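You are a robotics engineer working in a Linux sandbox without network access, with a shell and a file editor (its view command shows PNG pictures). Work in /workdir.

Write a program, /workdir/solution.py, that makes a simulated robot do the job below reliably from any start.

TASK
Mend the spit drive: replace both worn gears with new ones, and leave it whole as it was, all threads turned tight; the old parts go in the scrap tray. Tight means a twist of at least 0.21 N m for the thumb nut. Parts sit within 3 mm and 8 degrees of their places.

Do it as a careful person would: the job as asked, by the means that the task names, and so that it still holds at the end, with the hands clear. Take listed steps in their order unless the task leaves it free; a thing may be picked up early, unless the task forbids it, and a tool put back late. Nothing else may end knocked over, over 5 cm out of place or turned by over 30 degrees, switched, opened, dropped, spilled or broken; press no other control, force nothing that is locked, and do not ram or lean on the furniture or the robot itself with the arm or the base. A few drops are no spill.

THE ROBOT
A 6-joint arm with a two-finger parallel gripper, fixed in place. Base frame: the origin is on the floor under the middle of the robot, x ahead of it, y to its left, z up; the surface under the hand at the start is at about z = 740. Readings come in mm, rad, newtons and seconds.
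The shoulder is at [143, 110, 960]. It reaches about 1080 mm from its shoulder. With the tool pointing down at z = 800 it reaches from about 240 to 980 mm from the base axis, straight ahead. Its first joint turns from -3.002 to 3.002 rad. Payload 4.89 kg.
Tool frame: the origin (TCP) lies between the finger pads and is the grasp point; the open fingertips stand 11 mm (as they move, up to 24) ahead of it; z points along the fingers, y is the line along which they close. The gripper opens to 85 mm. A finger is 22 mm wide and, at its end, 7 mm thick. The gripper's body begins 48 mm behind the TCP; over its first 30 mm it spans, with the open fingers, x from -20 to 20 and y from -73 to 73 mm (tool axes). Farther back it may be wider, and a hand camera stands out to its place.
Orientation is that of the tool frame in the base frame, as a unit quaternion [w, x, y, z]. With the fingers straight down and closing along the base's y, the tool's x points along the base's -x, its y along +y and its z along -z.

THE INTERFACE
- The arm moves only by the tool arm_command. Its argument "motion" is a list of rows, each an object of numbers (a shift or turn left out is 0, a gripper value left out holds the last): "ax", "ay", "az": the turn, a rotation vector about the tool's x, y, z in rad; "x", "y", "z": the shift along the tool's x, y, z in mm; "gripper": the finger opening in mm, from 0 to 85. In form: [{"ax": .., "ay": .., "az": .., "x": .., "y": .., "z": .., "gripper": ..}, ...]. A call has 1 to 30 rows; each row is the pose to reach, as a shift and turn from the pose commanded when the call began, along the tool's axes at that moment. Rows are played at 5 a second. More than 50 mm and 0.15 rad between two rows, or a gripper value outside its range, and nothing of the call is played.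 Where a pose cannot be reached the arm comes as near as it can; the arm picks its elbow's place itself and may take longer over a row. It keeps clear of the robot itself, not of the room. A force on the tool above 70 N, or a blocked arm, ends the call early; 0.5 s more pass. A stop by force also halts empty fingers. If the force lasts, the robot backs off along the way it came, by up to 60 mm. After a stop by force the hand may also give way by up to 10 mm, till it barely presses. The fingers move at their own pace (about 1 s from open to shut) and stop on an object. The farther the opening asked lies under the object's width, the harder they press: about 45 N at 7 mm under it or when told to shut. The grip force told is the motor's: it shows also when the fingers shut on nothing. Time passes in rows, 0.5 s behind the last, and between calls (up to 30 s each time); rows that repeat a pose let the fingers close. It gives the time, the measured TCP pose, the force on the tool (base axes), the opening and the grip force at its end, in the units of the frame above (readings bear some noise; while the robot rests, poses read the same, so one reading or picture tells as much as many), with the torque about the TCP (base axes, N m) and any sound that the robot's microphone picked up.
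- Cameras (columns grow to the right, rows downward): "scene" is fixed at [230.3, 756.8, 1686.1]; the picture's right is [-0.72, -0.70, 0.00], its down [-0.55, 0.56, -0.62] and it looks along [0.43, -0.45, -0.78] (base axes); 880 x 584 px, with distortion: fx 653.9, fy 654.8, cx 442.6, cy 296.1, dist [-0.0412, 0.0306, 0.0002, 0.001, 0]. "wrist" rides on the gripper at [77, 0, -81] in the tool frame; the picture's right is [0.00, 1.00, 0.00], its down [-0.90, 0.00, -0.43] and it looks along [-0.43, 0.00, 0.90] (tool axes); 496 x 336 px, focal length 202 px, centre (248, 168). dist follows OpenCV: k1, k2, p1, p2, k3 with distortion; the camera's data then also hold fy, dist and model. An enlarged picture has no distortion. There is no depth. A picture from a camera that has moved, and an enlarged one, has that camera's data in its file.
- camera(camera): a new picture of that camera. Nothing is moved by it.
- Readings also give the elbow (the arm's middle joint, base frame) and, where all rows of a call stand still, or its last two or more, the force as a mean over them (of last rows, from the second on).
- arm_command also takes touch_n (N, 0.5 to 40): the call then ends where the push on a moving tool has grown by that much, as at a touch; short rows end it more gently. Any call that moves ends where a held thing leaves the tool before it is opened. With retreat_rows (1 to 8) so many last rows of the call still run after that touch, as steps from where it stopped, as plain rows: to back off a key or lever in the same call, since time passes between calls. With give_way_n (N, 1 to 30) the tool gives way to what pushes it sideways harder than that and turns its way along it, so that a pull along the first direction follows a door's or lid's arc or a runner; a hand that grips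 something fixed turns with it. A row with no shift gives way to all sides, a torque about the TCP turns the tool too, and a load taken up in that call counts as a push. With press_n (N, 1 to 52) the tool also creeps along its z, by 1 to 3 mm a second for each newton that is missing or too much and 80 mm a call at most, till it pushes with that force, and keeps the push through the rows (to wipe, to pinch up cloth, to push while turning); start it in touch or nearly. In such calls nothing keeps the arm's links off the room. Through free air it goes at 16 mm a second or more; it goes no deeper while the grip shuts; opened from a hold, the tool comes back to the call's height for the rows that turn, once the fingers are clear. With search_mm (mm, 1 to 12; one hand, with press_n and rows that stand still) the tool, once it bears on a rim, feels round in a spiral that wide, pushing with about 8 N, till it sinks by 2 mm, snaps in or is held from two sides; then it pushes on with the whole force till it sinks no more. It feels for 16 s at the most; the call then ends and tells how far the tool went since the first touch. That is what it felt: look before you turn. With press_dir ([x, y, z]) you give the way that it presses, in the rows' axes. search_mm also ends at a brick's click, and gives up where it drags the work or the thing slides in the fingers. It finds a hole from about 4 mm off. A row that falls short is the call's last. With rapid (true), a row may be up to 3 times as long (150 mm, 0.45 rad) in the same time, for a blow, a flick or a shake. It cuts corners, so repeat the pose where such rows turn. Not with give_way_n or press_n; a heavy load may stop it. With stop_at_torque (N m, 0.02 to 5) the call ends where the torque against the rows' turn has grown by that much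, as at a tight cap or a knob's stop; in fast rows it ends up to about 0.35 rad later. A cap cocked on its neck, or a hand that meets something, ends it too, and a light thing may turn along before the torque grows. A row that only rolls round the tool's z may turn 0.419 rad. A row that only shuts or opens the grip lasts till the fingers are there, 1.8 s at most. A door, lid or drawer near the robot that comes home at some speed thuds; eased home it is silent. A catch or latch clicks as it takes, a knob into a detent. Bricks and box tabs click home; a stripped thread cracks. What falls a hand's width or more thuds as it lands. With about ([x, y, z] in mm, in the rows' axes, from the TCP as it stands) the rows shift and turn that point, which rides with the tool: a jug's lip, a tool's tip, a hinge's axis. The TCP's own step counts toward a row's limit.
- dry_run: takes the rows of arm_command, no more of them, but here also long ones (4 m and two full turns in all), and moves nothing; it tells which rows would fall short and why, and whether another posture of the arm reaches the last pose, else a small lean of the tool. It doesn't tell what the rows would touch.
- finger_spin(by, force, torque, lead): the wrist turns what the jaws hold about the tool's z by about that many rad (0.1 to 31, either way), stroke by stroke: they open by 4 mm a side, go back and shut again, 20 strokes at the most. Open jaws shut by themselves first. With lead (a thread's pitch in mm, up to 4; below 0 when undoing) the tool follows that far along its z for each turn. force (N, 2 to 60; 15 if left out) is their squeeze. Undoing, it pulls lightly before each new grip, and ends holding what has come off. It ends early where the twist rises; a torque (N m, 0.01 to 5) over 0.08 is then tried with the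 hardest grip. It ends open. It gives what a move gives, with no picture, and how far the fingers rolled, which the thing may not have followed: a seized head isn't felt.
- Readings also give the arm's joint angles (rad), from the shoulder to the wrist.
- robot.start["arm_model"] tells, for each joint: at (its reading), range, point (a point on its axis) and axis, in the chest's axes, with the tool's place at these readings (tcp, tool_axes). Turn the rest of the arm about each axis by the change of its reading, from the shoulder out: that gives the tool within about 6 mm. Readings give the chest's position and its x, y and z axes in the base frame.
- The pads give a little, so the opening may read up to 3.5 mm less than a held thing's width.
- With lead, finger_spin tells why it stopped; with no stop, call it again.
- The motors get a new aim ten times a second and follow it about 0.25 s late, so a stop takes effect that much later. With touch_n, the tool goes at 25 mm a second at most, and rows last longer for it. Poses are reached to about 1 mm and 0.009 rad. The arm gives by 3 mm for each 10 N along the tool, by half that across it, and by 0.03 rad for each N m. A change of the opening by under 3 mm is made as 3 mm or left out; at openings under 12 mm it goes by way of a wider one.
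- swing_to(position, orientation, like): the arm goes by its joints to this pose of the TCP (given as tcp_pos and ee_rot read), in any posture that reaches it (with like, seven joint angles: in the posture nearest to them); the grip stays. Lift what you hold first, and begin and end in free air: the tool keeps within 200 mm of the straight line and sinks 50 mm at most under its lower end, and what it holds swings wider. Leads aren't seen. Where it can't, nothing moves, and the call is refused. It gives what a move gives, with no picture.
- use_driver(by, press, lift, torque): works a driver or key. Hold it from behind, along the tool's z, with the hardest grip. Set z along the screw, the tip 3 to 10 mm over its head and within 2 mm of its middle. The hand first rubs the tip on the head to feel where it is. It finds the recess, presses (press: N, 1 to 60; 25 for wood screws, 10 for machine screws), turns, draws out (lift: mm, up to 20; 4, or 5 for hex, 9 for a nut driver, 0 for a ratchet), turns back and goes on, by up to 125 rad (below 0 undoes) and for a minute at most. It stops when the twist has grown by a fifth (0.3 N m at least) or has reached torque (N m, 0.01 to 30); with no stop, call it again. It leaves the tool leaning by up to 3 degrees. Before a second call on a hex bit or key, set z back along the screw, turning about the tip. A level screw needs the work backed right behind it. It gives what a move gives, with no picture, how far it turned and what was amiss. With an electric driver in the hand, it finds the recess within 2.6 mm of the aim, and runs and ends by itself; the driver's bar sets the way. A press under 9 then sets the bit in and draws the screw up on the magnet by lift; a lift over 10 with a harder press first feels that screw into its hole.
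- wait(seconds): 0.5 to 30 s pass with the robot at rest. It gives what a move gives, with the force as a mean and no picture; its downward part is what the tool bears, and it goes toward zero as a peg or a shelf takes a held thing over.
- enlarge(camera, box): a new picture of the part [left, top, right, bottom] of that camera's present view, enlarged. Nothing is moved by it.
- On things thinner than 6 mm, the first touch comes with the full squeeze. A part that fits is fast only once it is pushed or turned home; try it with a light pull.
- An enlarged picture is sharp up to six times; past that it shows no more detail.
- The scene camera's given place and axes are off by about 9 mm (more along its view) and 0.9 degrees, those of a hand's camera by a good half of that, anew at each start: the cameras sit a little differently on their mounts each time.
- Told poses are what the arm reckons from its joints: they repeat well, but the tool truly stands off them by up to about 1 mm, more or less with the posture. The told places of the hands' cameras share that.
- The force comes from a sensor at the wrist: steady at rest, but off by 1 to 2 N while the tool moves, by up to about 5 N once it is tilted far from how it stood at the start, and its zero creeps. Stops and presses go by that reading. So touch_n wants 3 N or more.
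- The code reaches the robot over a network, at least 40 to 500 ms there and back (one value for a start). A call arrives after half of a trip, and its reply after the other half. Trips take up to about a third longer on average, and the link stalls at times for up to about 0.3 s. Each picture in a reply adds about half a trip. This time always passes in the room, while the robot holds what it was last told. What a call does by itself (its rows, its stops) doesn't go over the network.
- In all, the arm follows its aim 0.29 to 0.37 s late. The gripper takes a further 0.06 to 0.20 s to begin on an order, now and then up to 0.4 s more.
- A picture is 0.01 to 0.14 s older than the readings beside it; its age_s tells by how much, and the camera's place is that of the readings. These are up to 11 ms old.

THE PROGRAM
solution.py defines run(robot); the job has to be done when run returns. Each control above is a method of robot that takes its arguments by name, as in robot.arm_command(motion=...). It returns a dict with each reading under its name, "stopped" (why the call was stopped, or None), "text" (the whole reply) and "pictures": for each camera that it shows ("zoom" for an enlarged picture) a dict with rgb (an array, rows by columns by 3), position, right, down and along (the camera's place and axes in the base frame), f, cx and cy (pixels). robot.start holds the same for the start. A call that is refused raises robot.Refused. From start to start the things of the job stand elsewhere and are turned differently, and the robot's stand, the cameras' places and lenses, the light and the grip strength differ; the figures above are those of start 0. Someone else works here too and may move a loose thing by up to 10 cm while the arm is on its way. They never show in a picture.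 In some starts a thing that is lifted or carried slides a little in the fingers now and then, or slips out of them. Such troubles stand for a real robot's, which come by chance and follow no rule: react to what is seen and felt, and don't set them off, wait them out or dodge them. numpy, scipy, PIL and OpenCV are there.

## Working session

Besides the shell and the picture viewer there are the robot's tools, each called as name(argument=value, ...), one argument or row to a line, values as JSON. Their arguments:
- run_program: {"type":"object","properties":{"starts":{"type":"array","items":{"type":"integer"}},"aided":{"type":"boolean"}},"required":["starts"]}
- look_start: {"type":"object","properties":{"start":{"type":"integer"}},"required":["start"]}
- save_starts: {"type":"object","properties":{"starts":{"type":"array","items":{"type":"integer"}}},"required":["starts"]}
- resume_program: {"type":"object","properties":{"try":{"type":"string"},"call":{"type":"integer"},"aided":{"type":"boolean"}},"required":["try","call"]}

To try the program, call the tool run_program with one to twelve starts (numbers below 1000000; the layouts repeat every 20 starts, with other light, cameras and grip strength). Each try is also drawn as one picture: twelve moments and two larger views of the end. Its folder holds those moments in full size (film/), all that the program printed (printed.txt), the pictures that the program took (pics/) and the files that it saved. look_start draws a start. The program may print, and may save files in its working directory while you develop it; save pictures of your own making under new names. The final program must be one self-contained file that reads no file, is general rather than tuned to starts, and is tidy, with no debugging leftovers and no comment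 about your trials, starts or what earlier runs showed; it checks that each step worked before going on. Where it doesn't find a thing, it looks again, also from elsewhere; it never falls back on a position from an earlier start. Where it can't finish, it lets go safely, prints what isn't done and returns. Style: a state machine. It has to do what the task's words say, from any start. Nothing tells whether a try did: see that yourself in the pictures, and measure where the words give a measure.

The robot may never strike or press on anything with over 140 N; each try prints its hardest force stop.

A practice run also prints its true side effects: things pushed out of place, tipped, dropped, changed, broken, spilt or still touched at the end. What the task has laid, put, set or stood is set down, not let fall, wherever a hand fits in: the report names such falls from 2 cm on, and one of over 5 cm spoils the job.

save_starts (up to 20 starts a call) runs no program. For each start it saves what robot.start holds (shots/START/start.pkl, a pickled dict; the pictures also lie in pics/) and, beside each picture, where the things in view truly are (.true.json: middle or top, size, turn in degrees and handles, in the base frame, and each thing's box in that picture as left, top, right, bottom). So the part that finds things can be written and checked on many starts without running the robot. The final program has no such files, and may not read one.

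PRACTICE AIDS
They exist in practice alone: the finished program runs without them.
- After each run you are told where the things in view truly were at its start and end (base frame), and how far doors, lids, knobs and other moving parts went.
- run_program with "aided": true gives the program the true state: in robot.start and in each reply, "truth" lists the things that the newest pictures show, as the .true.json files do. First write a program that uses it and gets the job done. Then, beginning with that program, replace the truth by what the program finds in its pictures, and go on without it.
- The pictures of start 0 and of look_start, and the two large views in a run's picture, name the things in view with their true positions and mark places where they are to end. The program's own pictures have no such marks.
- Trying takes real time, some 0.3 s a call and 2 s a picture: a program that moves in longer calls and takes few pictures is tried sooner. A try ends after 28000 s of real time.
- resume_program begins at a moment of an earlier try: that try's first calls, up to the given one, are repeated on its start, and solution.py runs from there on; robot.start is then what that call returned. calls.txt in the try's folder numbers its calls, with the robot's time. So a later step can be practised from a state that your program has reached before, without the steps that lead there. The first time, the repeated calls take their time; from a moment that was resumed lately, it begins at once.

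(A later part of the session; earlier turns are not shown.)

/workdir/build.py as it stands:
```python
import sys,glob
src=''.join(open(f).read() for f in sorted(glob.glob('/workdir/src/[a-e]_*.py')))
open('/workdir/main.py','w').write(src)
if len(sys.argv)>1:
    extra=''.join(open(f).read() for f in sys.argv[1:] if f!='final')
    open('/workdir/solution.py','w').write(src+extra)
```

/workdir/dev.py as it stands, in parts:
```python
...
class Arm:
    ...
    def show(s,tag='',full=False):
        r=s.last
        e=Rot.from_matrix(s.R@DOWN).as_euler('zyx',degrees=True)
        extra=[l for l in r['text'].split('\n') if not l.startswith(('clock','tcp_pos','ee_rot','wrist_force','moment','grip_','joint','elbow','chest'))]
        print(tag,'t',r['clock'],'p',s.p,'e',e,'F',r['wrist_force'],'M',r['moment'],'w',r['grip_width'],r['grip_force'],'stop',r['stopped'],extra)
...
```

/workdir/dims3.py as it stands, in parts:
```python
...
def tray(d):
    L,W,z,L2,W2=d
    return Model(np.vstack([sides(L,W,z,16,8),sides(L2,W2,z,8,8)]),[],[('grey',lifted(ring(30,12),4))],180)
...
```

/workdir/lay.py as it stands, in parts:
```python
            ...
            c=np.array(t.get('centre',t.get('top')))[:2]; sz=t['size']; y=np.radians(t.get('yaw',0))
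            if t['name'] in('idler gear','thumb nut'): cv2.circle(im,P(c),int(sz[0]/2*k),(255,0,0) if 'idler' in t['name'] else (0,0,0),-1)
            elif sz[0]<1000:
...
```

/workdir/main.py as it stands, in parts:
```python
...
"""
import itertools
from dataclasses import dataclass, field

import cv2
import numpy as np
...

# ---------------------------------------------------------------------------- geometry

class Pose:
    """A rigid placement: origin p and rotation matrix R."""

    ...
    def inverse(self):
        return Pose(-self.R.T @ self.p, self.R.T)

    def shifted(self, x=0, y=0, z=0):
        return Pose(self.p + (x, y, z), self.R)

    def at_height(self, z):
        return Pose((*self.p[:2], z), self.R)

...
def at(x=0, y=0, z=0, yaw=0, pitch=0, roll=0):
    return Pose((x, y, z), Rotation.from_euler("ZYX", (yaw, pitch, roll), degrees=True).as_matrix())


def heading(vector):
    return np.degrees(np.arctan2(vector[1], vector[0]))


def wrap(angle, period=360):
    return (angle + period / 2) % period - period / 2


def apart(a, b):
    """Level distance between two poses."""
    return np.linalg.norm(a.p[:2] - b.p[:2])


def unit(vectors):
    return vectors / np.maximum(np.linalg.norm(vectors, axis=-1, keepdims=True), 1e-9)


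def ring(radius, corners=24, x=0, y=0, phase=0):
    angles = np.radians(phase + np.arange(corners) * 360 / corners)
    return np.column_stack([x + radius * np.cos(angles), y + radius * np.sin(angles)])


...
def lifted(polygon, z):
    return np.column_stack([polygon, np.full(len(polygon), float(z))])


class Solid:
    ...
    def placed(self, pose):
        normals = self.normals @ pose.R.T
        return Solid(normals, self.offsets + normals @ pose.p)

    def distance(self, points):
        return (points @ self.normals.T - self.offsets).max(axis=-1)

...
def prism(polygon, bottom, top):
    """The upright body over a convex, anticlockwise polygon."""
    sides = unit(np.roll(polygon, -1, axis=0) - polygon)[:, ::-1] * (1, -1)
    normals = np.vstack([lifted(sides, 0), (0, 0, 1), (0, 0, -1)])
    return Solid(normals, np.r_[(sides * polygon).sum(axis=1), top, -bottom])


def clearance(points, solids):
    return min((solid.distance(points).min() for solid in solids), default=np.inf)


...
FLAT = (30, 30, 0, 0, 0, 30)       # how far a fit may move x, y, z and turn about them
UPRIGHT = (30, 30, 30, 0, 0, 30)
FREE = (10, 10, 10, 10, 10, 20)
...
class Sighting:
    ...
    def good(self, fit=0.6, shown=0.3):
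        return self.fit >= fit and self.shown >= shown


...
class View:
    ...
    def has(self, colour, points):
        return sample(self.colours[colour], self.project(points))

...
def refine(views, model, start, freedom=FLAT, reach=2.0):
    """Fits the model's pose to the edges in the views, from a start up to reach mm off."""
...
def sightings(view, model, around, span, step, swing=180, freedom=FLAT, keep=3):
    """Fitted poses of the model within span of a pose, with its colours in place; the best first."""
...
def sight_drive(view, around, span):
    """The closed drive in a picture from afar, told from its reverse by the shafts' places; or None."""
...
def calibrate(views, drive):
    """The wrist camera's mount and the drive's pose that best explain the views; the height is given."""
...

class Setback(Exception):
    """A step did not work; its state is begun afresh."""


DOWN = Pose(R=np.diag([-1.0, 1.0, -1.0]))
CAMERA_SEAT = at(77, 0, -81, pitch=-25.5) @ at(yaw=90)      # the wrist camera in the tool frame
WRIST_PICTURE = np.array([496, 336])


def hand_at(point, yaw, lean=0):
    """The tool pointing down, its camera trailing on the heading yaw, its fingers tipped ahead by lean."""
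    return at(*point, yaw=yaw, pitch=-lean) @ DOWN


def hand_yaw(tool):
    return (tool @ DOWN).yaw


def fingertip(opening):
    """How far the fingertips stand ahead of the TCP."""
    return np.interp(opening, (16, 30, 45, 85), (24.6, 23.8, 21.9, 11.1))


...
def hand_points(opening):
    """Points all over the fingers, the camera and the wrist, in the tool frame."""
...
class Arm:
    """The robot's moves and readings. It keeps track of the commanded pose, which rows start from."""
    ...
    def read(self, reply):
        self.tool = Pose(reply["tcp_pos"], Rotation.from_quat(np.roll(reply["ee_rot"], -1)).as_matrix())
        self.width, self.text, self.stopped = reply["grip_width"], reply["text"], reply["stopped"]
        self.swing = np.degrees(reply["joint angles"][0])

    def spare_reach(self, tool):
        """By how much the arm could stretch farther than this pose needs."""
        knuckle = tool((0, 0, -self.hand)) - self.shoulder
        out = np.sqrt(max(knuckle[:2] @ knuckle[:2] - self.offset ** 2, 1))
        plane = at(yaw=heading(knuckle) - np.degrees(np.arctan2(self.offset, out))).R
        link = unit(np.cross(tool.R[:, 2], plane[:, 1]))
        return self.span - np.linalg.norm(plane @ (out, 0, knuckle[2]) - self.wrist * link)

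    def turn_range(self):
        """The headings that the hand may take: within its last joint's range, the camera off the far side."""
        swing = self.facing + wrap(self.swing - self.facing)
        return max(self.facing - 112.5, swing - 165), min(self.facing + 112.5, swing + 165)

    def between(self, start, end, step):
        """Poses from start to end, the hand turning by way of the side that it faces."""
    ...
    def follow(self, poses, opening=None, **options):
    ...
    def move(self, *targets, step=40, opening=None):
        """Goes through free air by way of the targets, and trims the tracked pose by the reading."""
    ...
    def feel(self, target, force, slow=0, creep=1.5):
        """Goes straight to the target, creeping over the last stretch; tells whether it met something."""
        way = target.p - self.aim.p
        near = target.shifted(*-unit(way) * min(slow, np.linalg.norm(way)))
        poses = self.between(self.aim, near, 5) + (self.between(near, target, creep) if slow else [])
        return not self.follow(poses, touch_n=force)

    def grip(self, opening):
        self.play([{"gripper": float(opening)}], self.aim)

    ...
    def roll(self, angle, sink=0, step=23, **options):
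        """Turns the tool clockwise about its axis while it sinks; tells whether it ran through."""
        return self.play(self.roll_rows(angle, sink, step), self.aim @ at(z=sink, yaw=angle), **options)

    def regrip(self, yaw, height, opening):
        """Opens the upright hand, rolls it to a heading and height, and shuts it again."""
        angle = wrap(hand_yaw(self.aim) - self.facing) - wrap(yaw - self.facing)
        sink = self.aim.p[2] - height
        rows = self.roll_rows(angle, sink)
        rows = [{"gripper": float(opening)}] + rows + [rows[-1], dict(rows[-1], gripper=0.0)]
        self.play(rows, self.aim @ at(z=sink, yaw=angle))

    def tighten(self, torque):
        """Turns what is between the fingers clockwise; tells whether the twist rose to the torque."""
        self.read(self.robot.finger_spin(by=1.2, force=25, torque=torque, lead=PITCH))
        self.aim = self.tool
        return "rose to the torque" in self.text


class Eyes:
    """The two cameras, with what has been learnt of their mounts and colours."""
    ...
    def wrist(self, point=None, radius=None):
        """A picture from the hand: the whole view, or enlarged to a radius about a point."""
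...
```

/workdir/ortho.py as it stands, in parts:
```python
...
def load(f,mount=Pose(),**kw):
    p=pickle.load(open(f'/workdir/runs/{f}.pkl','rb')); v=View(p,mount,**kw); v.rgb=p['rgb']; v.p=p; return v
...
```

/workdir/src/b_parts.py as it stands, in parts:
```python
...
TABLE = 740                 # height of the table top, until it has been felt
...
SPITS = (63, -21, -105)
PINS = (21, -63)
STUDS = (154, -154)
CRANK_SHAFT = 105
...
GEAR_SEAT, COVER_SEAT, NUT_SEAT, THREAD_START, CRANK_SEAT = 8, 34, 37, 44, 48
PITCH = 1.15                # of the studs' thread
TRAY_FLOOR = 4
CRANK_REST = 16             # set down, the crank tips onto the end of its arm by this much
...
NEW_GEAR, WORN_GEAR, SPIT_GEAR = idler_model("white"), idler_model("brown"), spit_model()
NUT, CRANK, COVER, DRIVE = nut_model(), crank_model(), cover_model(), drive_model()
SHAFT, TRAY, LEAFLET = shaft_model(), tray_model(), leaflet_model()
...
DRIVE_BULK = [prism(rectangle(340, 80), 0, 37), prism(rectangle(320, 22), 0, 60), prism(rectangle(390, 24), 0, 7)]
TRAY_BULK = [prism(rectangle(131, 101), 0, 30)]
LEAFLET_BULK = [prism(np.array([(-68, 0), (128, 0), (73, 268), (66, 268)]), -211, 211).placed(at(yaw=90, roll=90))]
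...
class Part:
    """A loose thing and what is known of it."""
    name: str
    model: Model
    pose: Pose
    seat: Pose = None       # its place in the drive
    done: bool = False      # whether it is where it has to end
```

```bash
cd /workdir && python3 - <<'E'
s=open('/workdir/src/b_parts.py').read()
s=s.replace('''    done: bool = False      # whether it is where it has to end
''','''    grip: Pose = None       # its pose in the tool frame, while it is held
    off: bool = False       # whether it has been taken off the drive
    done: bool = False      # whether it is where it has to end
''')
open('/workdir/src/b_parts.py','w').write(s)
s=open('/workdir/src/a_geo.py').read()
s=s.replace("import itertools\nfrom dataclasses import dataclass, field\n","import itertools\nfrom dataclasses import dataclass, field\nfrom enum import Enum\n")
open('/workdir/src/a_geo.py','w').write(s)
s=open('/workdir/src/d_arm.py').read()
s=s.replace('''class Setback(Exception):
    """A step did not work; its state is begun afresh."""


''','')
open('/workdir/src/d_arm.py','w').write(s)
s=open('/workdir/src/a_geo.py').read()
s=s.replace('''

# ---------------------------------------------------------------------------- geometry
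''','''

class Setback(Exception):
    """A step did not work; its state is begun afresh."""


# ---------------------------------------------------------------------------- geometry
''')
open('/workdir/src/a_geo.py','w').write(s)
E
cat > src/e_job.py <<'E'

# ---------------------------------------------------------------------------- the job

class State(Enum):
    FIND_DRIVE = "find the drive"
    MEASURE_DRIVE = "measure the drive"
    TAKE_STOCK = "find the new gears and the tray"
    PULL_CRANK = "pull the crank"
    UNDO_NUT = "undo the thumb nuts"
    LIFT_COVER = "lift the cover"
    SCRAP_GEAR = "put the worn gears in the tray"
    FIT_GEAR = "fit the new gears"
    FIT_COVER = "put the cover back"
    FIT_NUT = "tighten the thumb nuts"
    FIT_CRANK = "push the crank home"
    CHECK = "check the work"
    DONE = "done"


TRIES = 6               # setbacks that one state may meet before the job is given up
TIGHT = 0.55            # N m for the thumb nuts, well over the 0.21 that they need
HOVER = 45              # how far above its grip the hand looks at a part
PLAY = 14               # how much wider than a part the fingers open
LOOKOUTS = ((-230, -150), (170, -150), (-30, -270), (-400, -80), (350, -80), (-80, -30))


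class Job:
    def __init__(self, robot):
        self.robot = robot
        self.arm = Arm(robot)
        self.eyes = Eyes(robot, self.arm)
        self.table = TABLE
        self.drive = None       # the drive's frame
        self.front = None       # the same place, with the robot toward -y
        self.views = []         # pictures of the table as it was found
        self.leaflet = self.tray = self.crank = self.cover = self.held = None
        self.nuts, self.worn, self.new = [], [], []
        self.blocked = []       # places on the table that turned out not to be free

    def run(self):
        state, setbacks = State.FIND_DRIVE, 0
        while state is not State.DONE:
            try:
                state, setbacks = getattr(self, state.name.lower())(), 0
            except (Setback, self.robot.Refused) as why:
                print(f"Setback while trying to {state.value}: {why}")
                self.recover()
                setbacks += 1
                if setbacks >= TRIES:
                    break
        self.stand_back()
        undone = [part.name for part in self.parts() if not part.done]
        print("The spit drive is mended." if state is State.DONE else
              f"Not done: could not {state.value}. Not in its final place: {', '.join(undone) or 'everything'}.")

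    # ------------------------------------------------------------------ states

    def find_drive(self):
        ahead = at(*self.arm.shoulder[:2], self.table) @ at(450)
        for bearing in (None, -40, 0, 40):
            if bearing is not None:
                self.arm.move(hand_at((at(*self.arm.shoulder[:2], yaw=bearing))((450, 0, self.table + 340)), bearing))
            drive = sight_drive(self.eyes.scene(), ahead, 1000) or sight_drive(self.eyes.wrist(), ahead, 1000)
            if drive:
                self.set_drive(drive.at_height(self.table))
                return State.MEASURE_DRIVE
        raise Setback("no picture shows it")

    def measure_drive(self):
        """Calibrates both cameras on the drive, and the table's height by a touch on the cover."""
        self.eyes.mounts["wrist"] = Pose()
        self.views = [self.overview(*place) for place in LOOKOUTS[:2]]
        self.eyes.woods["wrist"] = self.views[0].wood
        drive = sight_drive(self.views[1], self.drive, 60) or sight_drive(self.views[0], self.drive, 60)
        if drive is None:
            raise Setback("the hand's camera does not show it")
        self.set_drive(drive.at_height(self.table))
        scene, close, above = self.eyes.scene(), [], self.drive((SPITS[1], 0, 140))
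        for turn in (80, 0, -80):
            self.arm.move(hand_at(above, self.arm.facing + turn))
            close.append(self.eyes.wrist(self.drive((SPITS[1], 0, 45)), 95))
        _, drive = calibrate(close + self.views, self.drive)
        touch = hand_at(drive((PINS[1], 0, NUT_SEAT + fingertip(0))), self.arm.facing)
        self.arm.move(touch.shifted(z=60), touch.shifted(z=12), opening=0)
        if not self.arm.feel(touch.shifted(z=-12), 4, slow=24):
            raise Setback("the fingers did not meet the cover")
        self.table += self.arm.tool.p[2] - touch.p[2]
        self.arm.move(touch.shifted(z=90))
        self.eyes.mounts["wrist"], drive = calibrate(close + self.views, drive.at_height(self.table))
        self.set_drive(drive)
        self.align_scene(scene)
        return State.TAKE_STOCK

    def take_stock(self):
        for place in LOOKOUTS[2:] + (None,):
            self.leaflet = self.leaflet or self.sight_leaflet()
            gears, trays = self.on_table(self.views, NEW_GEAR, 3, 0.5), self.on_table(self.views, TRAY, 5, 0.55)
            if place is None or (len(gears) >= 2 and trays and self.leaflet):
                break
            self.views += [self.overview(*place), self.eyes.scene()]
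        if len(gears) < 2 or not trays:
            raise Setback("they do not all show in the pictures")

        def fitted(name, model, x, z, yaw=0):
            return Part(name, model, self.drive @ at(x, 0, z, yaw), seat=self.drive @ at(x, 0, z, yaw))

        self.tray = Part("tray", TRAY, trays[0])
        self.new = [Part("new gear", NEW_GEAR, pose, off=True) for pose in gears[:2]]
        self.worn = [fitted("worn gear", WORN_GEAR, x, GEAR_SEAT, 15) for x in PINS]
        self.nuts = [fitted("thumb nut", NUT, x, NUT_SEAT) for x in STUDS]
        self.cover = fitted("cover", COVER, 0, COVER_SEAT)
        self.crank = fitted("crank", CRANK, CRANK_SHAFT, CRANK_SEAT)
        for view in self.views:
            seen = sightings(view, CRANK, self.crank.pose, 3, 1.5, keep=1)
            if view.tool and seen and seen[0].good(0.4):
                self.crank.pose = self.crank.seat = at(*self.crank.seat.p, seen[0].pose.yaw)
        return State.PULL_CRANK

    def pull_crank(self):
        crank = self.crank
        self.locate(crank)
        if self.over_drive(crank):
            if not crank.off:
                crank.seat = at(*crank.seat.p, crank.pose.yaw)
            self.grasp(crank)
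            crank.off = True
            self.arm.follow(self.arm.between(self.arm.aim, self.arm.aim.shifted(z=45), 6))
            self.confirm_hold(crank)
            self.park(crank)
        return State.UNDO_NUT

    def undo_nut(self):
        nut = next(nut for nut in self.nuts if self.over_drive(nut) or not nut.off)
        self.locate(nut)
        if self.over_drive(nut):
            if not nut.off:
                nut.seat = nut.pose
            self.unscrew(nut)
            self.lift(nut, 28)
            self.park(nut)
        return State.UNDO_NUT if any(self.over_drive(nut) for nut in self.nuts) else State.LIFT_COVER

    def lift_cover(self):
        self.locate(self.cover)
        if self.over_drive(self.cover):
            self.grasp(self.cover)
            self.lift(self.cover, 40)
            self.park(self.cover)
        return State.SCRAP_GEAR

    def scrap_gear(self):
        gear = next(gear for gear in self.worn if not gear.done)
        self.locate(gear)
        if not self.in_tray(gear):
            square = None
            if not gear.off:
                gear.seat = gear.pose
                square = self.arm.facing + wrap(gear.pose.yaw - self.drive.yaw - 15, 30) - 7.5
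            self.grasp(gear, square)
            self.lift(gear, 66 if self.over_drive(gear) else 30)
            self.put_in_tray(gear)
        gear.done = True
        if all(gear.done for gear in self.new):
            return State.CHECK
        return State.FIT_GEAR

    def fit_gear(self):
        pin = self.worn[sum(gear.done for gear in self.new)].seat
        gear = min((gear for gear in self.new if not gear.done), key=lambda gear: apart(gear.pose, pin))
        gear.seat = pin
        phase = self.meshing_phase(pin)
        self.locate(gear)
        if not self.seated(gear):
            self.fetch(gear)
            self.insert(gear, at(*pin.p, phase), 58, force=12)
            self.let_go(gear)
            self.confirm_seated(gear)
        gear.done = True
        return State.FIT_COVER if all(gear.done for gear in self.new) else State.SCRAP_GEAR

    def fit_cover(self):
        cover = self.cover
        self.locate(cover)
        if not self.seated(cover):
            self.fetch(cover)
            self.insert(cover, cover.seat, 40, force=12)
            self.let_go(cover)
            self.confirm_seated(cover)
        cover.done = True
        return State.FIT_NUT

    def fit_nut(self):
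        nut = next(nut for nut in self.nuts if not nut.done)
        self.locate(nut)
        if apart(nut.pose, nut.seat) > 2:
            self.fetch(nut)
            self.insert(nut, nut.seat.shifted(z=THREAD_START - NUT_SEAT), 28, force=8)
            nut.pose, self.held = nut.seat, None
        self.screw_on(nut)
        self.confirm_seated(nut)
        nut.done = True
        return State.FIT_CRANK if all(nut.done for nut in self.nuts) else State.FIT_NUT

    def fit_crank(self):
        crank = self.crank
        self.locate(crank)
        if apart(crank.pose, crank.seat) > 8:
            self.fetch(crank)
            self.insert(crank, crank.seat, 30, force=12, short=4)
            self.let_go(crank)
        self.press_home(crank)
        self.confirm_seated(crank)
        crank.done = True
        return State.CHECK

    def check(self):
        self.sight_tray()
        for gear in self.worn:
            gear.done = self.in_tray(gear) and self.inspect(gear, 20)
        return State.DONE if all(gear.done for gear in self.worn) else State.SCRAP_GEAR

    # ------------------------------------------------------------------ what is where

    def set_drive(self, drive):
        self.drive = drive
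        behind = drive.inverse()(self.arm.shoulder)[1] > 0
        self.front = drive @ at(yaw=180 * behind)
        self.arm.facing = wrap(self.front.yaw + 90)

    def parts(self):
        return [part for part in [self.crank, self.cover] + self.nuts + self.worn + self.new if part]

    def obstacles(self, but=None):
        solids = [solid.placed(self.drive) for solid in DRIVE_BULK]
        solids += [solid.placed(self.leaflet) for solid in LEAFLET_BULK if self.leaflet]
        solids += [solid.placed(self.tray.pose) for solid in TRAY_BULK if self.tray]
        for part in self.parts():
            if part is not but and part is not self.held:
                bulk = GEAR_BULK if part in self.new + self.worn else part.model.solids
                solids += [solid.placed(part.pose) for solid in bulk]
        return solids

    def over_drive(self, part):
        x, y, z = self.drive.inverse()(part.pose.p)
        return abs(x) < 180 and abs(y) < 50 and z > 4

    def in_tray(self, part):
        x, y, z = self.tray.pose.inverse()(part.pose.p)
        return abs(x) < 50 and abs(y) < 35 and z < 20

    def seated(self, part):
        return apart(part.pose, part.seat) < 2.5 and abs(part.pose.p[2] - part.seat.p[2]) < 1.8 and part.pose.tilt < 5

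    # ------------------------------------------------------------------ looking

    def overview(self, x, y):
        tool = self.within_reach(hand_at(self.front((x, y, 285)), self.arm.facing))
        height = max(self.arm.aim.p[2], tool.p[2])
        self.arm.move(self.arm.aim.at_height(height), tool, opening=85)
        return self.eyes.wrist()

    def within_reach(self, tool):
        """The pose, drawn toward the robot until the arm reaches it with ease."""
        while self.arm.spare_reach(tool) < 15:
            tool = tool.shifted(*10 * unit(self.arm.shoulder - tool.p)[:2])
        return tool

    def align_scene(self, view):
        """Corrects the scene camera's pose so that it sees the drive where it is."""
        seen = sight_drive(view, self.drive, 60)
        if seen:
            self.eyes.mounts["scene"] = view.told.inverse() @ self.drive @ seen.inverse() @ view.camera
            view.camera = view.told @ self.eyes.mounts["scene"]
        self.eyes.woods["scene"] = view.wood
        self.views.append(view)

    def sight_leaflet(self):
        for view in reversed(self.views):
            seen = sightings(view, LEAFLET, self.front @ at(y=220), 350, 10, 45, UPRIGHT, keep=2)
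            if seen and seen[0].good(0.35, 0.5):
                return refine(self.views, LEAFLET, seen[0].pose.at_height(self.table), FLAT, 6).pose
        return None

    def on_table(self, views, model, step, fit, around=None, span=620):
        """The poses in which the views show such a thing standing on the table, the surest first."""
        found = []
        for view in views:
            for seen in sightings(view, model, around or self.front, span, step, keep=4):
                amid_wood = view.has("wood", seen.pose(model.surround)).mean()
                if seen.good(fit, 0.5) and amid_wood > 0.25 and self.arm.spare_reach(hand_at(seen.pose.p, 0)) > -250:
                    found.append((seen.fit * seen.shown + 0.3 * amid_wood + 0.3 * bool(view.tool), seen.pose))
        poses = []
        for _, pose in sorted(found, key=lambda entry: -entry[0]):
            if all(apart(pose, other) > 1.5 * model.radius for other in poses):
                poses.append(pose)
        return poses

    def inspect(self, part, span=12, freedom=None):
        """Takes a close picture of a part from where the hand is; tells whether it shows there."""
        model = part.model
        view = self.eyes.wrist(part.pose(model.middle), 1.15 * model.radius + span)
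        freedom = freedom or ((30, 30, 1, 4, 4, 30) if model is CRANK else FLAT)
        seen = sightings(view, model, part.pose, span, 1 + model.radius / 60, 6 if model is COVER else 25, freedom, keep=2)
        if not seen or not seen[0].good(0.45):
            return False
        part.pose = seen[0].pose
        return True

    def locate(self, part):
        """Brings the open hand over a part and measures its pose, hunting for it if need be."""
        for attempt in range(4):
            self.travel(self.plan_grip(part).shifted(z=HOVER), part.model.width + PLAY)
            before = part.pose
            if not self.inspect(part):
                self.hunt(part, far=attempt > 0)
            elif apart(before, part.pose) < 8:
                return
        raise Setback(f"the {part.name} does not stay in view")

    def hunt(self, part, far):
        """Looks for a part round its last place, then all over the table."""
        twins = [other for other in self.parts() if other is not part and other.model is part.model]
        for place in ((None,) + LOOKOUTS)[far:]:
            if place is None:
                self.travel(self.within_reach(hand_at(part.pose.at_height(self.table + 190).p, self.arm.facing)), 85)
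                views, span = [self.eyes.wrist()], 170
            else:
                self.travel(self.within_reach(hand_at(self.front((*place, 285)), self.arm.facing)), 85)
                views, span = [self.eyes.wrist(), self.eyes.scene()], 500
            for pose in self.on_table(views, part.model, 3, 0.5, self.resting(part, part.pose), span):
                if all(apart(pose, twin.pose) > 15 for twin in twins):
                    part.pose, part.off = pose, True
                    return
        raise Setback(f"the {part.name} is nowhere to be seen")

    def sight_tray(self):
        for height in (150, 280):
            over = self.tray.pose.at_height(self.table + height)
            self.travel(self.within_reach(hand_at(over.p, self.arm.facing)))
            poses = self.on_table([self.eyes.wrist()], TRAY, 4, 0.5, self.tray.pose, 170)
            if poses:
                carried = at(*poses[0].p, self.tray.pose.yaw + wrap(poses[0].yaw - self.tray.pose.yaw, 180))
                for gear in self.worn:
                    if gear is not self.held and self.in_tray(gear):
                        gear.pose = carried @ self.tray.pose.inverse() @ gear.pose
                self.tray.pose = carried
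                return
        raise Setback("the tray does not show")

    def sight_held(self, part):
        """Measures how a part sits in the fingers."""
        model = part.model
        view = self.eyes.wrist((self.arm.tool @ part.grip)(model.middle), 1.15 * model.radius + 6)
        seen = sightings(view, model, view.tool @ part.grip, 4, 1, 3 if model is COVER else 15, FREE, keep=2)
        if not seen or not seen[0].good(0.5, 0.15):
            raise Setback(f"the {part.name} has shifted in the fingers")
        part.grip = view.tool.inverse() @ seen[0].pose

    def confirm_seated(self, part):
        part.pose = part.seat
        if not (self.inspect(part, 6, (10, 10, 10, 5, 5, 30)) and self.seated(part)):
            raise Setback(f"the {part.name} does not sit in its place")

    def meshing_phase(self, pin):
        """The heading of an idler's teeth that suits both spit gears next to a pin; turns one if they differ."""
        along = self.drive.inverse()(pin.p)[0]
        for _ in range(3):
            self.travel(hand_at(pin.at_height(self.table + 110).p, self.arm.facing), 45)
            view, spits = self.eyes.wrist(pin.p, 52), []
            for x in sorted(SPITS, key=lambda x: abs(x - along))[:2]:
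                seen = sightings(view, SPIT_GEAR, self.drive @ at(x, 0, GEAR_SEAT), 2, 1, keep=1)
                if not seen or not seen[0].good(0.5):
                    raise Setback("a spit gear does not show")
                spits.append(seen[0].pose)
            spits.sort(key=lambda spit: -abs(wrap(spit.yaw - self.drive.yaw, 22.5)))
            phases = [15 - wrap(spit.yaw - self.drive.yaw, 22.5) * 16 / 12 for spit in spits]
            mismatch = wrap(phases[0] - phases[1], 30)
            if abs(mismatch) < 6:
                return self.drive.yaw + phases[1] + mismatch / 2
            self.turn_spit(spits[0], mismatch * 12 / 16)
        raise Setback("the spit gears' teeth do not line up")

    # ------------------------------------------------------------------ moving

    def travel(self, target, opening=None):
        """Takes the hand, and what it holds, to a pose by the lowest way that is clear."""
        arm, solids = self.arm, self.obstacles()
        points = hand_points(max(arm.width, opening or 0))
        if self.held:
            points = np.vstack([points, self.held.grip(self.held.model.surface)])
        need = min(10, clearance(arm.aim(points), solids) - 1, clearance(target(points), solids) - 1)

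        def room(route):
            poses = [pose for leg in zip((arm.aim,) + route, route) for pose in arm.between(*leg, 25)]
            return min(clearance(np.vstack([pose(points) for pose in poses]), solids),
                       min(arm.spare_reach(pose) for pose in poses) + 8)

        heights = max(arm.aim.p[2], target.p[2]) + np.array([0, 20, 45, 80, 130])
        detour = hand_at(self.front((0, -120, 0)), arm.facing)
        routes = [(target,)] + [(arm.aim.at_height(z), target.at_height(z), target) for z in heights]
        routes += [(arm.aim.at_height(z), detour.at_height(z), target.at_height(z), target) for z in heights]
        arm.move(*next((route for route in routes if room(route) >= need), None) or max(routes, key=room), opening=opening)
        if self.held:
            self.confirm_hold(self.held)

    def plan_grip(self, part, yaw=None):
        """The tool's pose for gripping a part: clear of its neighbours, leaning only to gain reach."""
        model, facing = part.model, self.arm.facing
        opening = model.width + PLAY

        def tool_at(yaw, lean):
            slant = np.sin(np.radians(lean))
            tips = part.pose @ at(*model.grip, yaw - part.pose.yaw) @ at(11 * slant, 0, 11 * slant)
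            return tips @ hand_at((0, 0, 0), 0, lean) @ at(z=-fingertip(model.width))

        if not model.round:
            return tool_at(facing + wrap(part.pose.yaw + 90 - facing, 180), 0)
        if yaw is not None or self.over_drive(part):
            return tool_at(facing if yaw is None else yaw, 0)
        solids, points = self.obstacles(part), hand_points(opening)

        def cost(option):
            tools = [tool_at(*option).shifted(z=z) for z in (0, 20, HOVER)]
            room = clearance(np.vstack([tool(points) for tool in tools]), solids)
            spare = min(self.arm.spare_reach(tool) for tool in tools)
            return 20 * max(0, 12 - room) + 30 * max(0, 10 - spare) + option[1] + abs(option[0] - facing) / 10

        if cost((facing, 0)) == 0:
            return tool_at(facing, 0)
        return tool_at(*min(itertools.product(facing + np.arange(-90, 91, 15), range(0, 43, 6)), key=cost))

    def grasp(self, part, yaw=None):
        tool = self.plan_grip(part, yaw)
        axis = part.pose.R[:, 2]
        self.arm.move(tool.shifted(*HOVER * axis), tool.shifted(*24 * axis), step=15)
        if self.arm.feel(tool, 6):
            raise Setback(f"the fingers met something over the {part.name}")
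        self.arm.grip(0)
        part.grip = self.arm.aim.inverse() @ part.pose
        self.confirm_hold(part)

    def confirm_hold(self, part):
        self.held = part
        if abs(self.arm.width - part.model.width) > 3:
            raise Setback(f"the {part.name} is not in the fingers")

    def lift(self, part, height):
        part.off = True
        if self.arm.feel(self.arm.aim.shifted(z=height), 20):
            raise Setback(f"the {part.name} is caught")
        self.confirm_hold(part)

    def fetch(self, part):
        """Picks up a located part with an upright grip; a far one is first set down nearer."""
        for _ in range(2):
            self.grasp(part)
            self.lift(part, 66 if self.over_drive(part) else 25)
            if (part.grip.inverse() @ DOWN).tilt < 3:
                return
            self.park(part)
            self.locate(part)
        raise Setback(f"the {part.name} cannot be gripped upright")

    def resting(self, part, pose):
        """How a part rests on the table at a pose's place and heading."""
        level = pose.level().at_height(self.table)
        return level @ at(z=3.3, roll=CRANK_REST) if part.model is CRANK else level

    def free_spot(self, part, grip, taken=()):
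        """The nearest pose on bare table for a part held so, with room for the hand and to grip the others."""
        solids = self.obstacles(part) + self.blocked + list(taken)
        gears = [solid.placed(gear.pose) for gear in self.new if gear is not part for solid in GEAR_BULK]
        hand, model = hand_points(part.model.width + PLAY), part.model
        start, tool = self.front.inverse()(part.pose.p), part.pose @ grip.inverse()
        squared = self.arm.facing - hand_yaw(tool) if model.round else 0
        places = itertools.product(range(-380, 381, 20), range(-330, -60, 20), (0, -25, 25, -55, 55))
        places = sorted(places, key=lambda place: np.hypot(*place[:2] - start[:2]) + 4 * abs(place[2]))
        for margin in (35, 15):
            for x, y, turn in places:
                pose = self.resting(part, at(*self.front((x, y, 0)), part.pose.yaw + squared + turn))
                if (clearance(pose(model.surface), solids) > margin and clearance(pose(model.surface), gears) > 1.5 * margin
                        and self.arm.spare_reach(hand_at(pose((*model.grip[:2], 100)), 0)) > 40
                        and clearance((pose @ grip.inverse())(hand), solids) > 10 and self.bare(pose, model)):
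                    return pose
        raise Setback(f"there is no room to set the {part.name} down")

    def bare(self, pose, model):
        points = lifted(pose(np.vstack([model.surface, model.surround]))[:, :2], self.table)
        return np.max([view.has("wood", points) for view in self.views], axis=0).mean() > 0.97

    def park(self, part):
        """Sets the held part down on the table, keeping a place free for the cover."""
        part.pose, taken = self.arm.aim @ part.grip, []
        if not self.cover.off:
            place = self.free_spot(self.cover, self.plan_grip(self.cover).inverse() @ self.cover.pose)
            taken = [solid.placed(place) for solid in COVER.solids]
        for _ in range(3):
            pose = self.free_spot(part, part.grip, taken)
            if self.set_down(part, pose):
                return
            self.blocked.append(prism(ring(20, 8), 0, 20).placed(pose))
        raise Setback(f"things are in the way of the {part.name}")

    def put_in_tray(self, gear):
        self.sight_tray()
        others = [other for other in self.worn if other is not gear and self.in_tray(other)]
        places = [self.tray.pose @ at(x, 0, TRAY_FLOOR) for x in (-27, 27)]
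        place = max(places, key=lambda place: min((apart(place, other.pose) for other in others), default=-apart(place, self.drive)))
        if not self.set_down(gear, at(*place.p, (self.arm.aim @ gear.grip).yaw)):
            raise Setback("something is in the way in the tray")
        self.sight_tray()
        if not (self.inspect(gear) and self.in_tray(gear)):
            raise Setback("the worn gear does not lie in the tray")

    def set_down(self, part, pose):
        """Lowers the held part until it stands and lets go; tells whether the way down was free."""
        tool = pose @ part.grip.inverse()
        self.travel(tool.shifted(z=40))
        self.arm.feel(tool.shifted(z=-8), 4, slow=13)
        if self.arm.tool.p[2] > tool.p[2] + 9:
            self.arm.move(tool.shifted(z=50))
            return False
        self.let_go(part)
        part.pose = pose
        return True

    def let_go(self, part):
        part.pose, self.held = self.arm.aim @ part.grip, None
        self.arm.grip(part.model.width + PLAY)
        self.arm.move(self.arm.aim.shifted(*HOVER * part.pose.R[:, 2]), step=15)

    def insert(self, part, goal, height, force, short=1.5):
        """Lowers the held part onto its pins from a height, trying about if it stops short of the goal."""
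        def tool_for(pose):
            tool = pose @ part.grip.inverse()
            if not part.model.round:
                return tool
            off_square = wrap(hand_yaw(tool) - self.arm.facing)
            return pose @ at(yaw=wrap(off_square, part.model.period) - off_square) @ part.grip.inverse()

        self.travel(tool_for(goal).shifted(z=height + 8))
        self.sight_held(part)
        self.arm.move(tool_for(goal).shifted(z=height), tool_for(goal).shifted(z=26 if part is self.cover else 18), step=10)
        for x, y, turn in ((0, 0, 0), (0, 0, 4), (0, 0, -4), (1.2, 0, 0), (-1.2, 0, 0), (0, 1.2, 0), (0, -1.2, 0)):
            if turn and part.model is not NEW_GEAR:
                continue
            tool = tool_for(goal) @ part.grip @ at(x, y, 0, turn) @ part.grip.inverse()
            if x or y or turn:
                self.arm.move(tool.at_height(self.arm.aim.p[2] + 4), step=5)
            self.arm.feel(tool.shifted(z=-1.2), force, slow=30, creep=2)
            self.confirm_hold(part)
            if self.arm.tool.p[2] < tool.p[2] + short:
                return
        self.arm.move(tool_for(goal).shifted(z=height + 8), step=10)
        raise Setback(f"the {part.name} does not go down to its place")

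    def turn_spit(self, spit, angle):
        """Turns a spit gear anticlockwise by its shaft."""
        shaft = Part("spit gear", SPIT_GEAR, spit)
        self.grasp(shaft, self.arm.facing)
        self.held = None
        self.arm.roll(-angle, step=3)
        self.let_go(shaft)

    def nut_grip(self, nut, rise):
        """Where the TCP holds a nut that stands so far above its seat."""
        return nut.seat.p + (0, 0, rise + NUT.grip[2] + fingertip(NUT.width))

    def stroke_from(self, nut, yaw, rise):
        self.arm.regrip(yaw, self.nut_grip(nut, rise)[2], NUT.width + 9)
        if abs(self.arm.width - NUT.width) > 3:
            raise Setback("the thumb nut is not in the fingers")

    def straddle(self, nut):
        """Brings the open fingers round a nut on its stud, centred on the stud."""
        tool = hand_at(self.nut_grip(nut, 3), hand_yaw(self.arm.aim))
        self.arm.grip(NUT.width + PLAY)
        self.arm.move(tool.at_height(max(self.arm.aim.p[2], tool.p[2])), step=15)
        if self.arm.feel(tool, 6):
            raise Setback("the fingers met something over the thumb nut")

    def unscrew(self, nut):
        """Turns a nut back stroke by stroke until a light pull lifts it; ends holding it."""
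        self.straddle(nut)
        low, high = self.arm.turn_range()
        turns = 0
        while turns < 14:
            rise = min(turns * PITCH, THREAD_START - NUT_SEAT)
            self.stroke_from(nut, low, rise)
            self.arm.roll(low - high, (low - high) / 360 * PITCH - 0.3)
            turns += (high - low) / 360
            nut.grip = self.arm.aim.inverse() @ nut.seat.shifted(z=min(turns * PITCH, THREAD_START - NUT_SEAT))
            if turns > 5 and not self.arm.feel(self.arm.aim.shifted(z=5), 5, slow=5, creep=1):
                return self.confirm_hold(nut)
        raise Setback("the thumb nut does not come off")

    def screw_on(self, nut):
        """Runs a nut down stroke by stroke, then tightens it."""
        self.straddle(nut)
        low, high = self.arm.turn_range()
        for _ in range(22):
            self.stroke_from(nut, high, 2)
            if self.arm.roll(high - low, (high - low) / 360 * PITCH + 0.7, stop_at_torque=0.12):
                continue
            self.stroke_from(nut, self.arm.facing + 30 + wrap(hand_yaw(self.arm.aim) - self.arm.facing - 30, 45), 1)
            tight = self.arm.tighten(TIGHT)
            self.arm.grip(NUT.width + PLAY)
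            if tight:
                return self.arm.move(hand_at(self.nut_grip(nut, HOVER), hand_yaw(self.arm.aim)), step=15)
            self.straddle(nut)
        raise Setback("the thumb nut does not get tight")

    def press_home(self, crank):
        """Pushes on the crank's hub with shut fingers, harder each time, until it snaps in."""
        home = hand_at(crank.seat((0, 0, 18 + fingertip(0))), hand_yaw(self.plan_grip(crank)))
        self.arm.move(home.shifted(z=30), step=15)
        self.arm.grip(0)
        self.arm.move(home.shifted(z=10), step=10)
        for depth in (6, 10, 14):
            self.arm.follow(self.arm.between(self.arm.aim, home.shifted(z=-depth), 1.5))
            if "snap" in self.arm.text:
                break
        self.arm.move(home.shifted(z=35), step=10)
        self.arm.grip(CRANK.width + PLAY)

    # ------------------------------------------------------------------ getting out of trouble

    def recover(self):
        """Empties the hand safely and lifts it clear."""
        for _ in range(3):
            try:
                part = self.held
                if part and abs(self.arm.width - part.model.width) <= 3 and not self.arm.feel(self.arm.aim.shifted(z=20), 15):
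                    self.park(part)
                elif part:
                    part.pose, self.held = self.resting(part, self.arm.aim @ part.grip), None
                self.arm.grip(max(self.arm.width + 10, 30) if self.arm.width < 70 else 85)
                self.arm.move(self.arm.aim.at_height(max(self.arm.aim.p[2], self.table + 130)), step=15)
                return
            except (Setback, self.robot.Refused):
                continue

    def stand_back(self):
        if self.front:
            try:
                self.travel(self.within_reach(hand_at(self.front((0, -200, 260)), self.arm.facing)))
            except (Setback, self.robot.Refused) as why:
                print(f"Could not stand back: {why}")


def run(robot):
    Job(robot).run()
E
python3 - <<'E'
s=open('/workdir/src/b_parts.py').read()
s=s.replace("TRAY_BULK =","GEAR_BULK = [prism(ring(21.5, 12), 0, 10), prism(ring(8.5, 8), 0, 24)]\nTRAY_BULK =")
open('/workdir/src/b_parts.py','w').write(s)
E
cat > hook.py <<'E'


# ======================= development logging =======================
def _install():
    import time, traceback, builtins, pickle
    np.set_printoptions(precision=1, suppress=True, linewidth=200)
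    G = globals()
    f = open("log.txt", "w")
    S = {"clock": 0, "truth": [], "job": None, "n": 0, "depth": 0}
    def log(*a): builtins.print("%6.1f #%d" % (S["clock"], S["n"]), *a, file=f, flush=True)
    G["log"] = log; G["_S"] = S
    def say(*a): log("PRINT", *a); builtins.print("%.0f" % S["clock"], *a)
    G["print"] = say
    def fmt(P):
        if P is None: return "None"
        j = S["job"]; L = j.drive.inverse() @ P if j and j.drive else P
        return "%s y%.1f t%.1f" % (L.p, L.yaw, L.tilt)
    G["fmt"] = fmt
    class Spy:
        def __init__(s, r): s.r = r; s.start = r.start; s.Refused = r.Refused
        def __getattr__(s, name):
            def call(**k):
                r = getattr(s.r, name)(**k); S["n"] += 1
                S["clock"] = r.get("clock", S["clock"])
                if r.get("truth"): S["truth"] = r["truth"]
                if "tcp_pos" in r:
                    extra = [l[:110] for l in r["text"].split("\n") if not l.startswith(("clock", "tcp_pos", "ee_rot", "wrist_force", "moment", "grip_", "joint", "elbow", "chest", "mean", "stops so"))]
                    j = S["job"]; P = Pose(r["tcp_pos"], Rotation.from_quat(np.roll(r["ee_rot"], -1)).as_matrix())
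                    if name != "camera":
                        log("   .", name[:6], len(k.get("motion", [])), {a: b for a, b in k.items() if a != "motion"} or "", fmt(P @ DOWN), "F", r["wrist_force"], "Mz", r["moment"][2], "w", r["grip_width"], extra or "")
                return r
            return call
    def wrapm(cls, name, show=None):
        old = getattr(cls, name)
        def new(self, *a, **k):
            d = [x.name if isinstance(x, Part) else fmt(x) if isinstance(x, Pose) else x for x in a if not isinstance(x, (list, View, Model))]
            t = time.process_time()
            if not show: log(name.upper(), *d)
            r = old(self, *a, **k)
            if show: log(name.upper(), *d, "->", show(self, a, r), "cpu %.1f" % (time.process_time() - t))
            return r
        setattr(cls, name, new)
    names = {"new gear": "idler gear", "cover": "drive cover", "crank": "hand crank"}
    def true(part, P):
        c = [t for t in S["truth"] if t["name"] == names.get(part.name, part.name) and "centre" in t]
        if not c: return ""
        t = min(c, key=lambda t: np.linalg.norm(np.array(t["centre"][:2]) - P.p[:2]))
        return "| true " + fmt(at(*t["centre"][:2], t["foot_top_z"][0], t["yaw"])) + " tilt %s" % t["tilt"]
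    for n in [s.name.lower() for s in State if s is not State.DONE] + "hunt park insert unscrew screw_on press_home recover turn_spit grasp".split():
        if hasattr(Job, n): wrapm(Job, n)
    wrapm(Job, "inspect", lambda j, a, r: "%s %s %s" % (r, fmt(a[0].pose), true(a[0], a[0].pose)))
    wrapm(Job, "sight_held", lambda j, a, r: "%s rel %s %s" % (fmt(j.arm.tool @ a[0].grip), a[0].grip.p, true(a[0], j.arm.tool @ a[0].grip)))
    wrapm(Job, "meshing_phase", lambda j, a, r: r - j.drive.yaw)
    wrapm(Job, "free_spot", lambda j, a, r: fmt(r))
    wrapm(Job, "sight_leaflet", lambda j, a, r: fmt(r))
    wrapm(Job, "sight_tray", lambda j, a, r: fmt(j.tray.pose))
    wrapm(Job, "on_table", lambda j, a, r: [fmt(p) for p in r])
    wrapm(Job, "align_scene", lambda j, a, r: "drive %s %.2f table %.2f mount %s slack %s" % (j.drive.p, j.drive.yaw, j.table, j.eyes.mounts["wrist"].p, j.eyes.slack))
    olds = G["sightings"]
    def sight(view, model, around, span, *a, **k):
        r = olds(view, model, around, span, *a, **k)
        if span < 25: log("      fits", [(round(float(s.fit), 2), round(float(s.shown), 2)) for s in r])
        return r
    G["sightings"] = sight
    return Spy, S, log


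def run(robot):
    import traceback, pickle
    Spy, S, log = _install()
    job = S["job"] = Job(Spy(robot))
    try:
        job.run()
        if "extra" in globals(): extra(job)
    except Exception:
        print(traceback.format_exc()[-900:])
E
python3 build.py hook.py && python3 - <<'E'
import pickle,types,numpy as np
from main import *
d=pickle.load(open('/workdir/shots/3/start.pkl','rb'))
a=Arm(types.SimpleNamespace(start=d)); print(a.span,a.offset,a.wrist,a.hand,CAMERA_SEAT.R.round(3))
for p,l in(((653.5,691.5,876),0),((653,706.6,810),0),((656,742,777),0),((656,742,777),18),((731,739,777),24),((731,739,777),30)): print(round(a.spare_reach(hand_at(p,45,l)),1),end=' ')
print(len(hand_points(30)), LEAFLET_BULK[0].distance(np.array([[0,-68,0],[0,0,132.],[0,100,20],[220,50,20],[0,-20,132]])))
E
```

```text
816.9918634302526 134.01131 100.00494918175498 242.0391218998366 [[ 0.    -0.903 -0.431]
 [ 1.     0.     0.   ]
 [ 0.    -0.431  0.903]]
0.2 -0.9 -27.3 44.8 18.6 36.3 552 [ 7.10542736e-15 -1.78885438e+00 -2.00000000e+01  9.00000000e+00
  1.60996894e+01]
```

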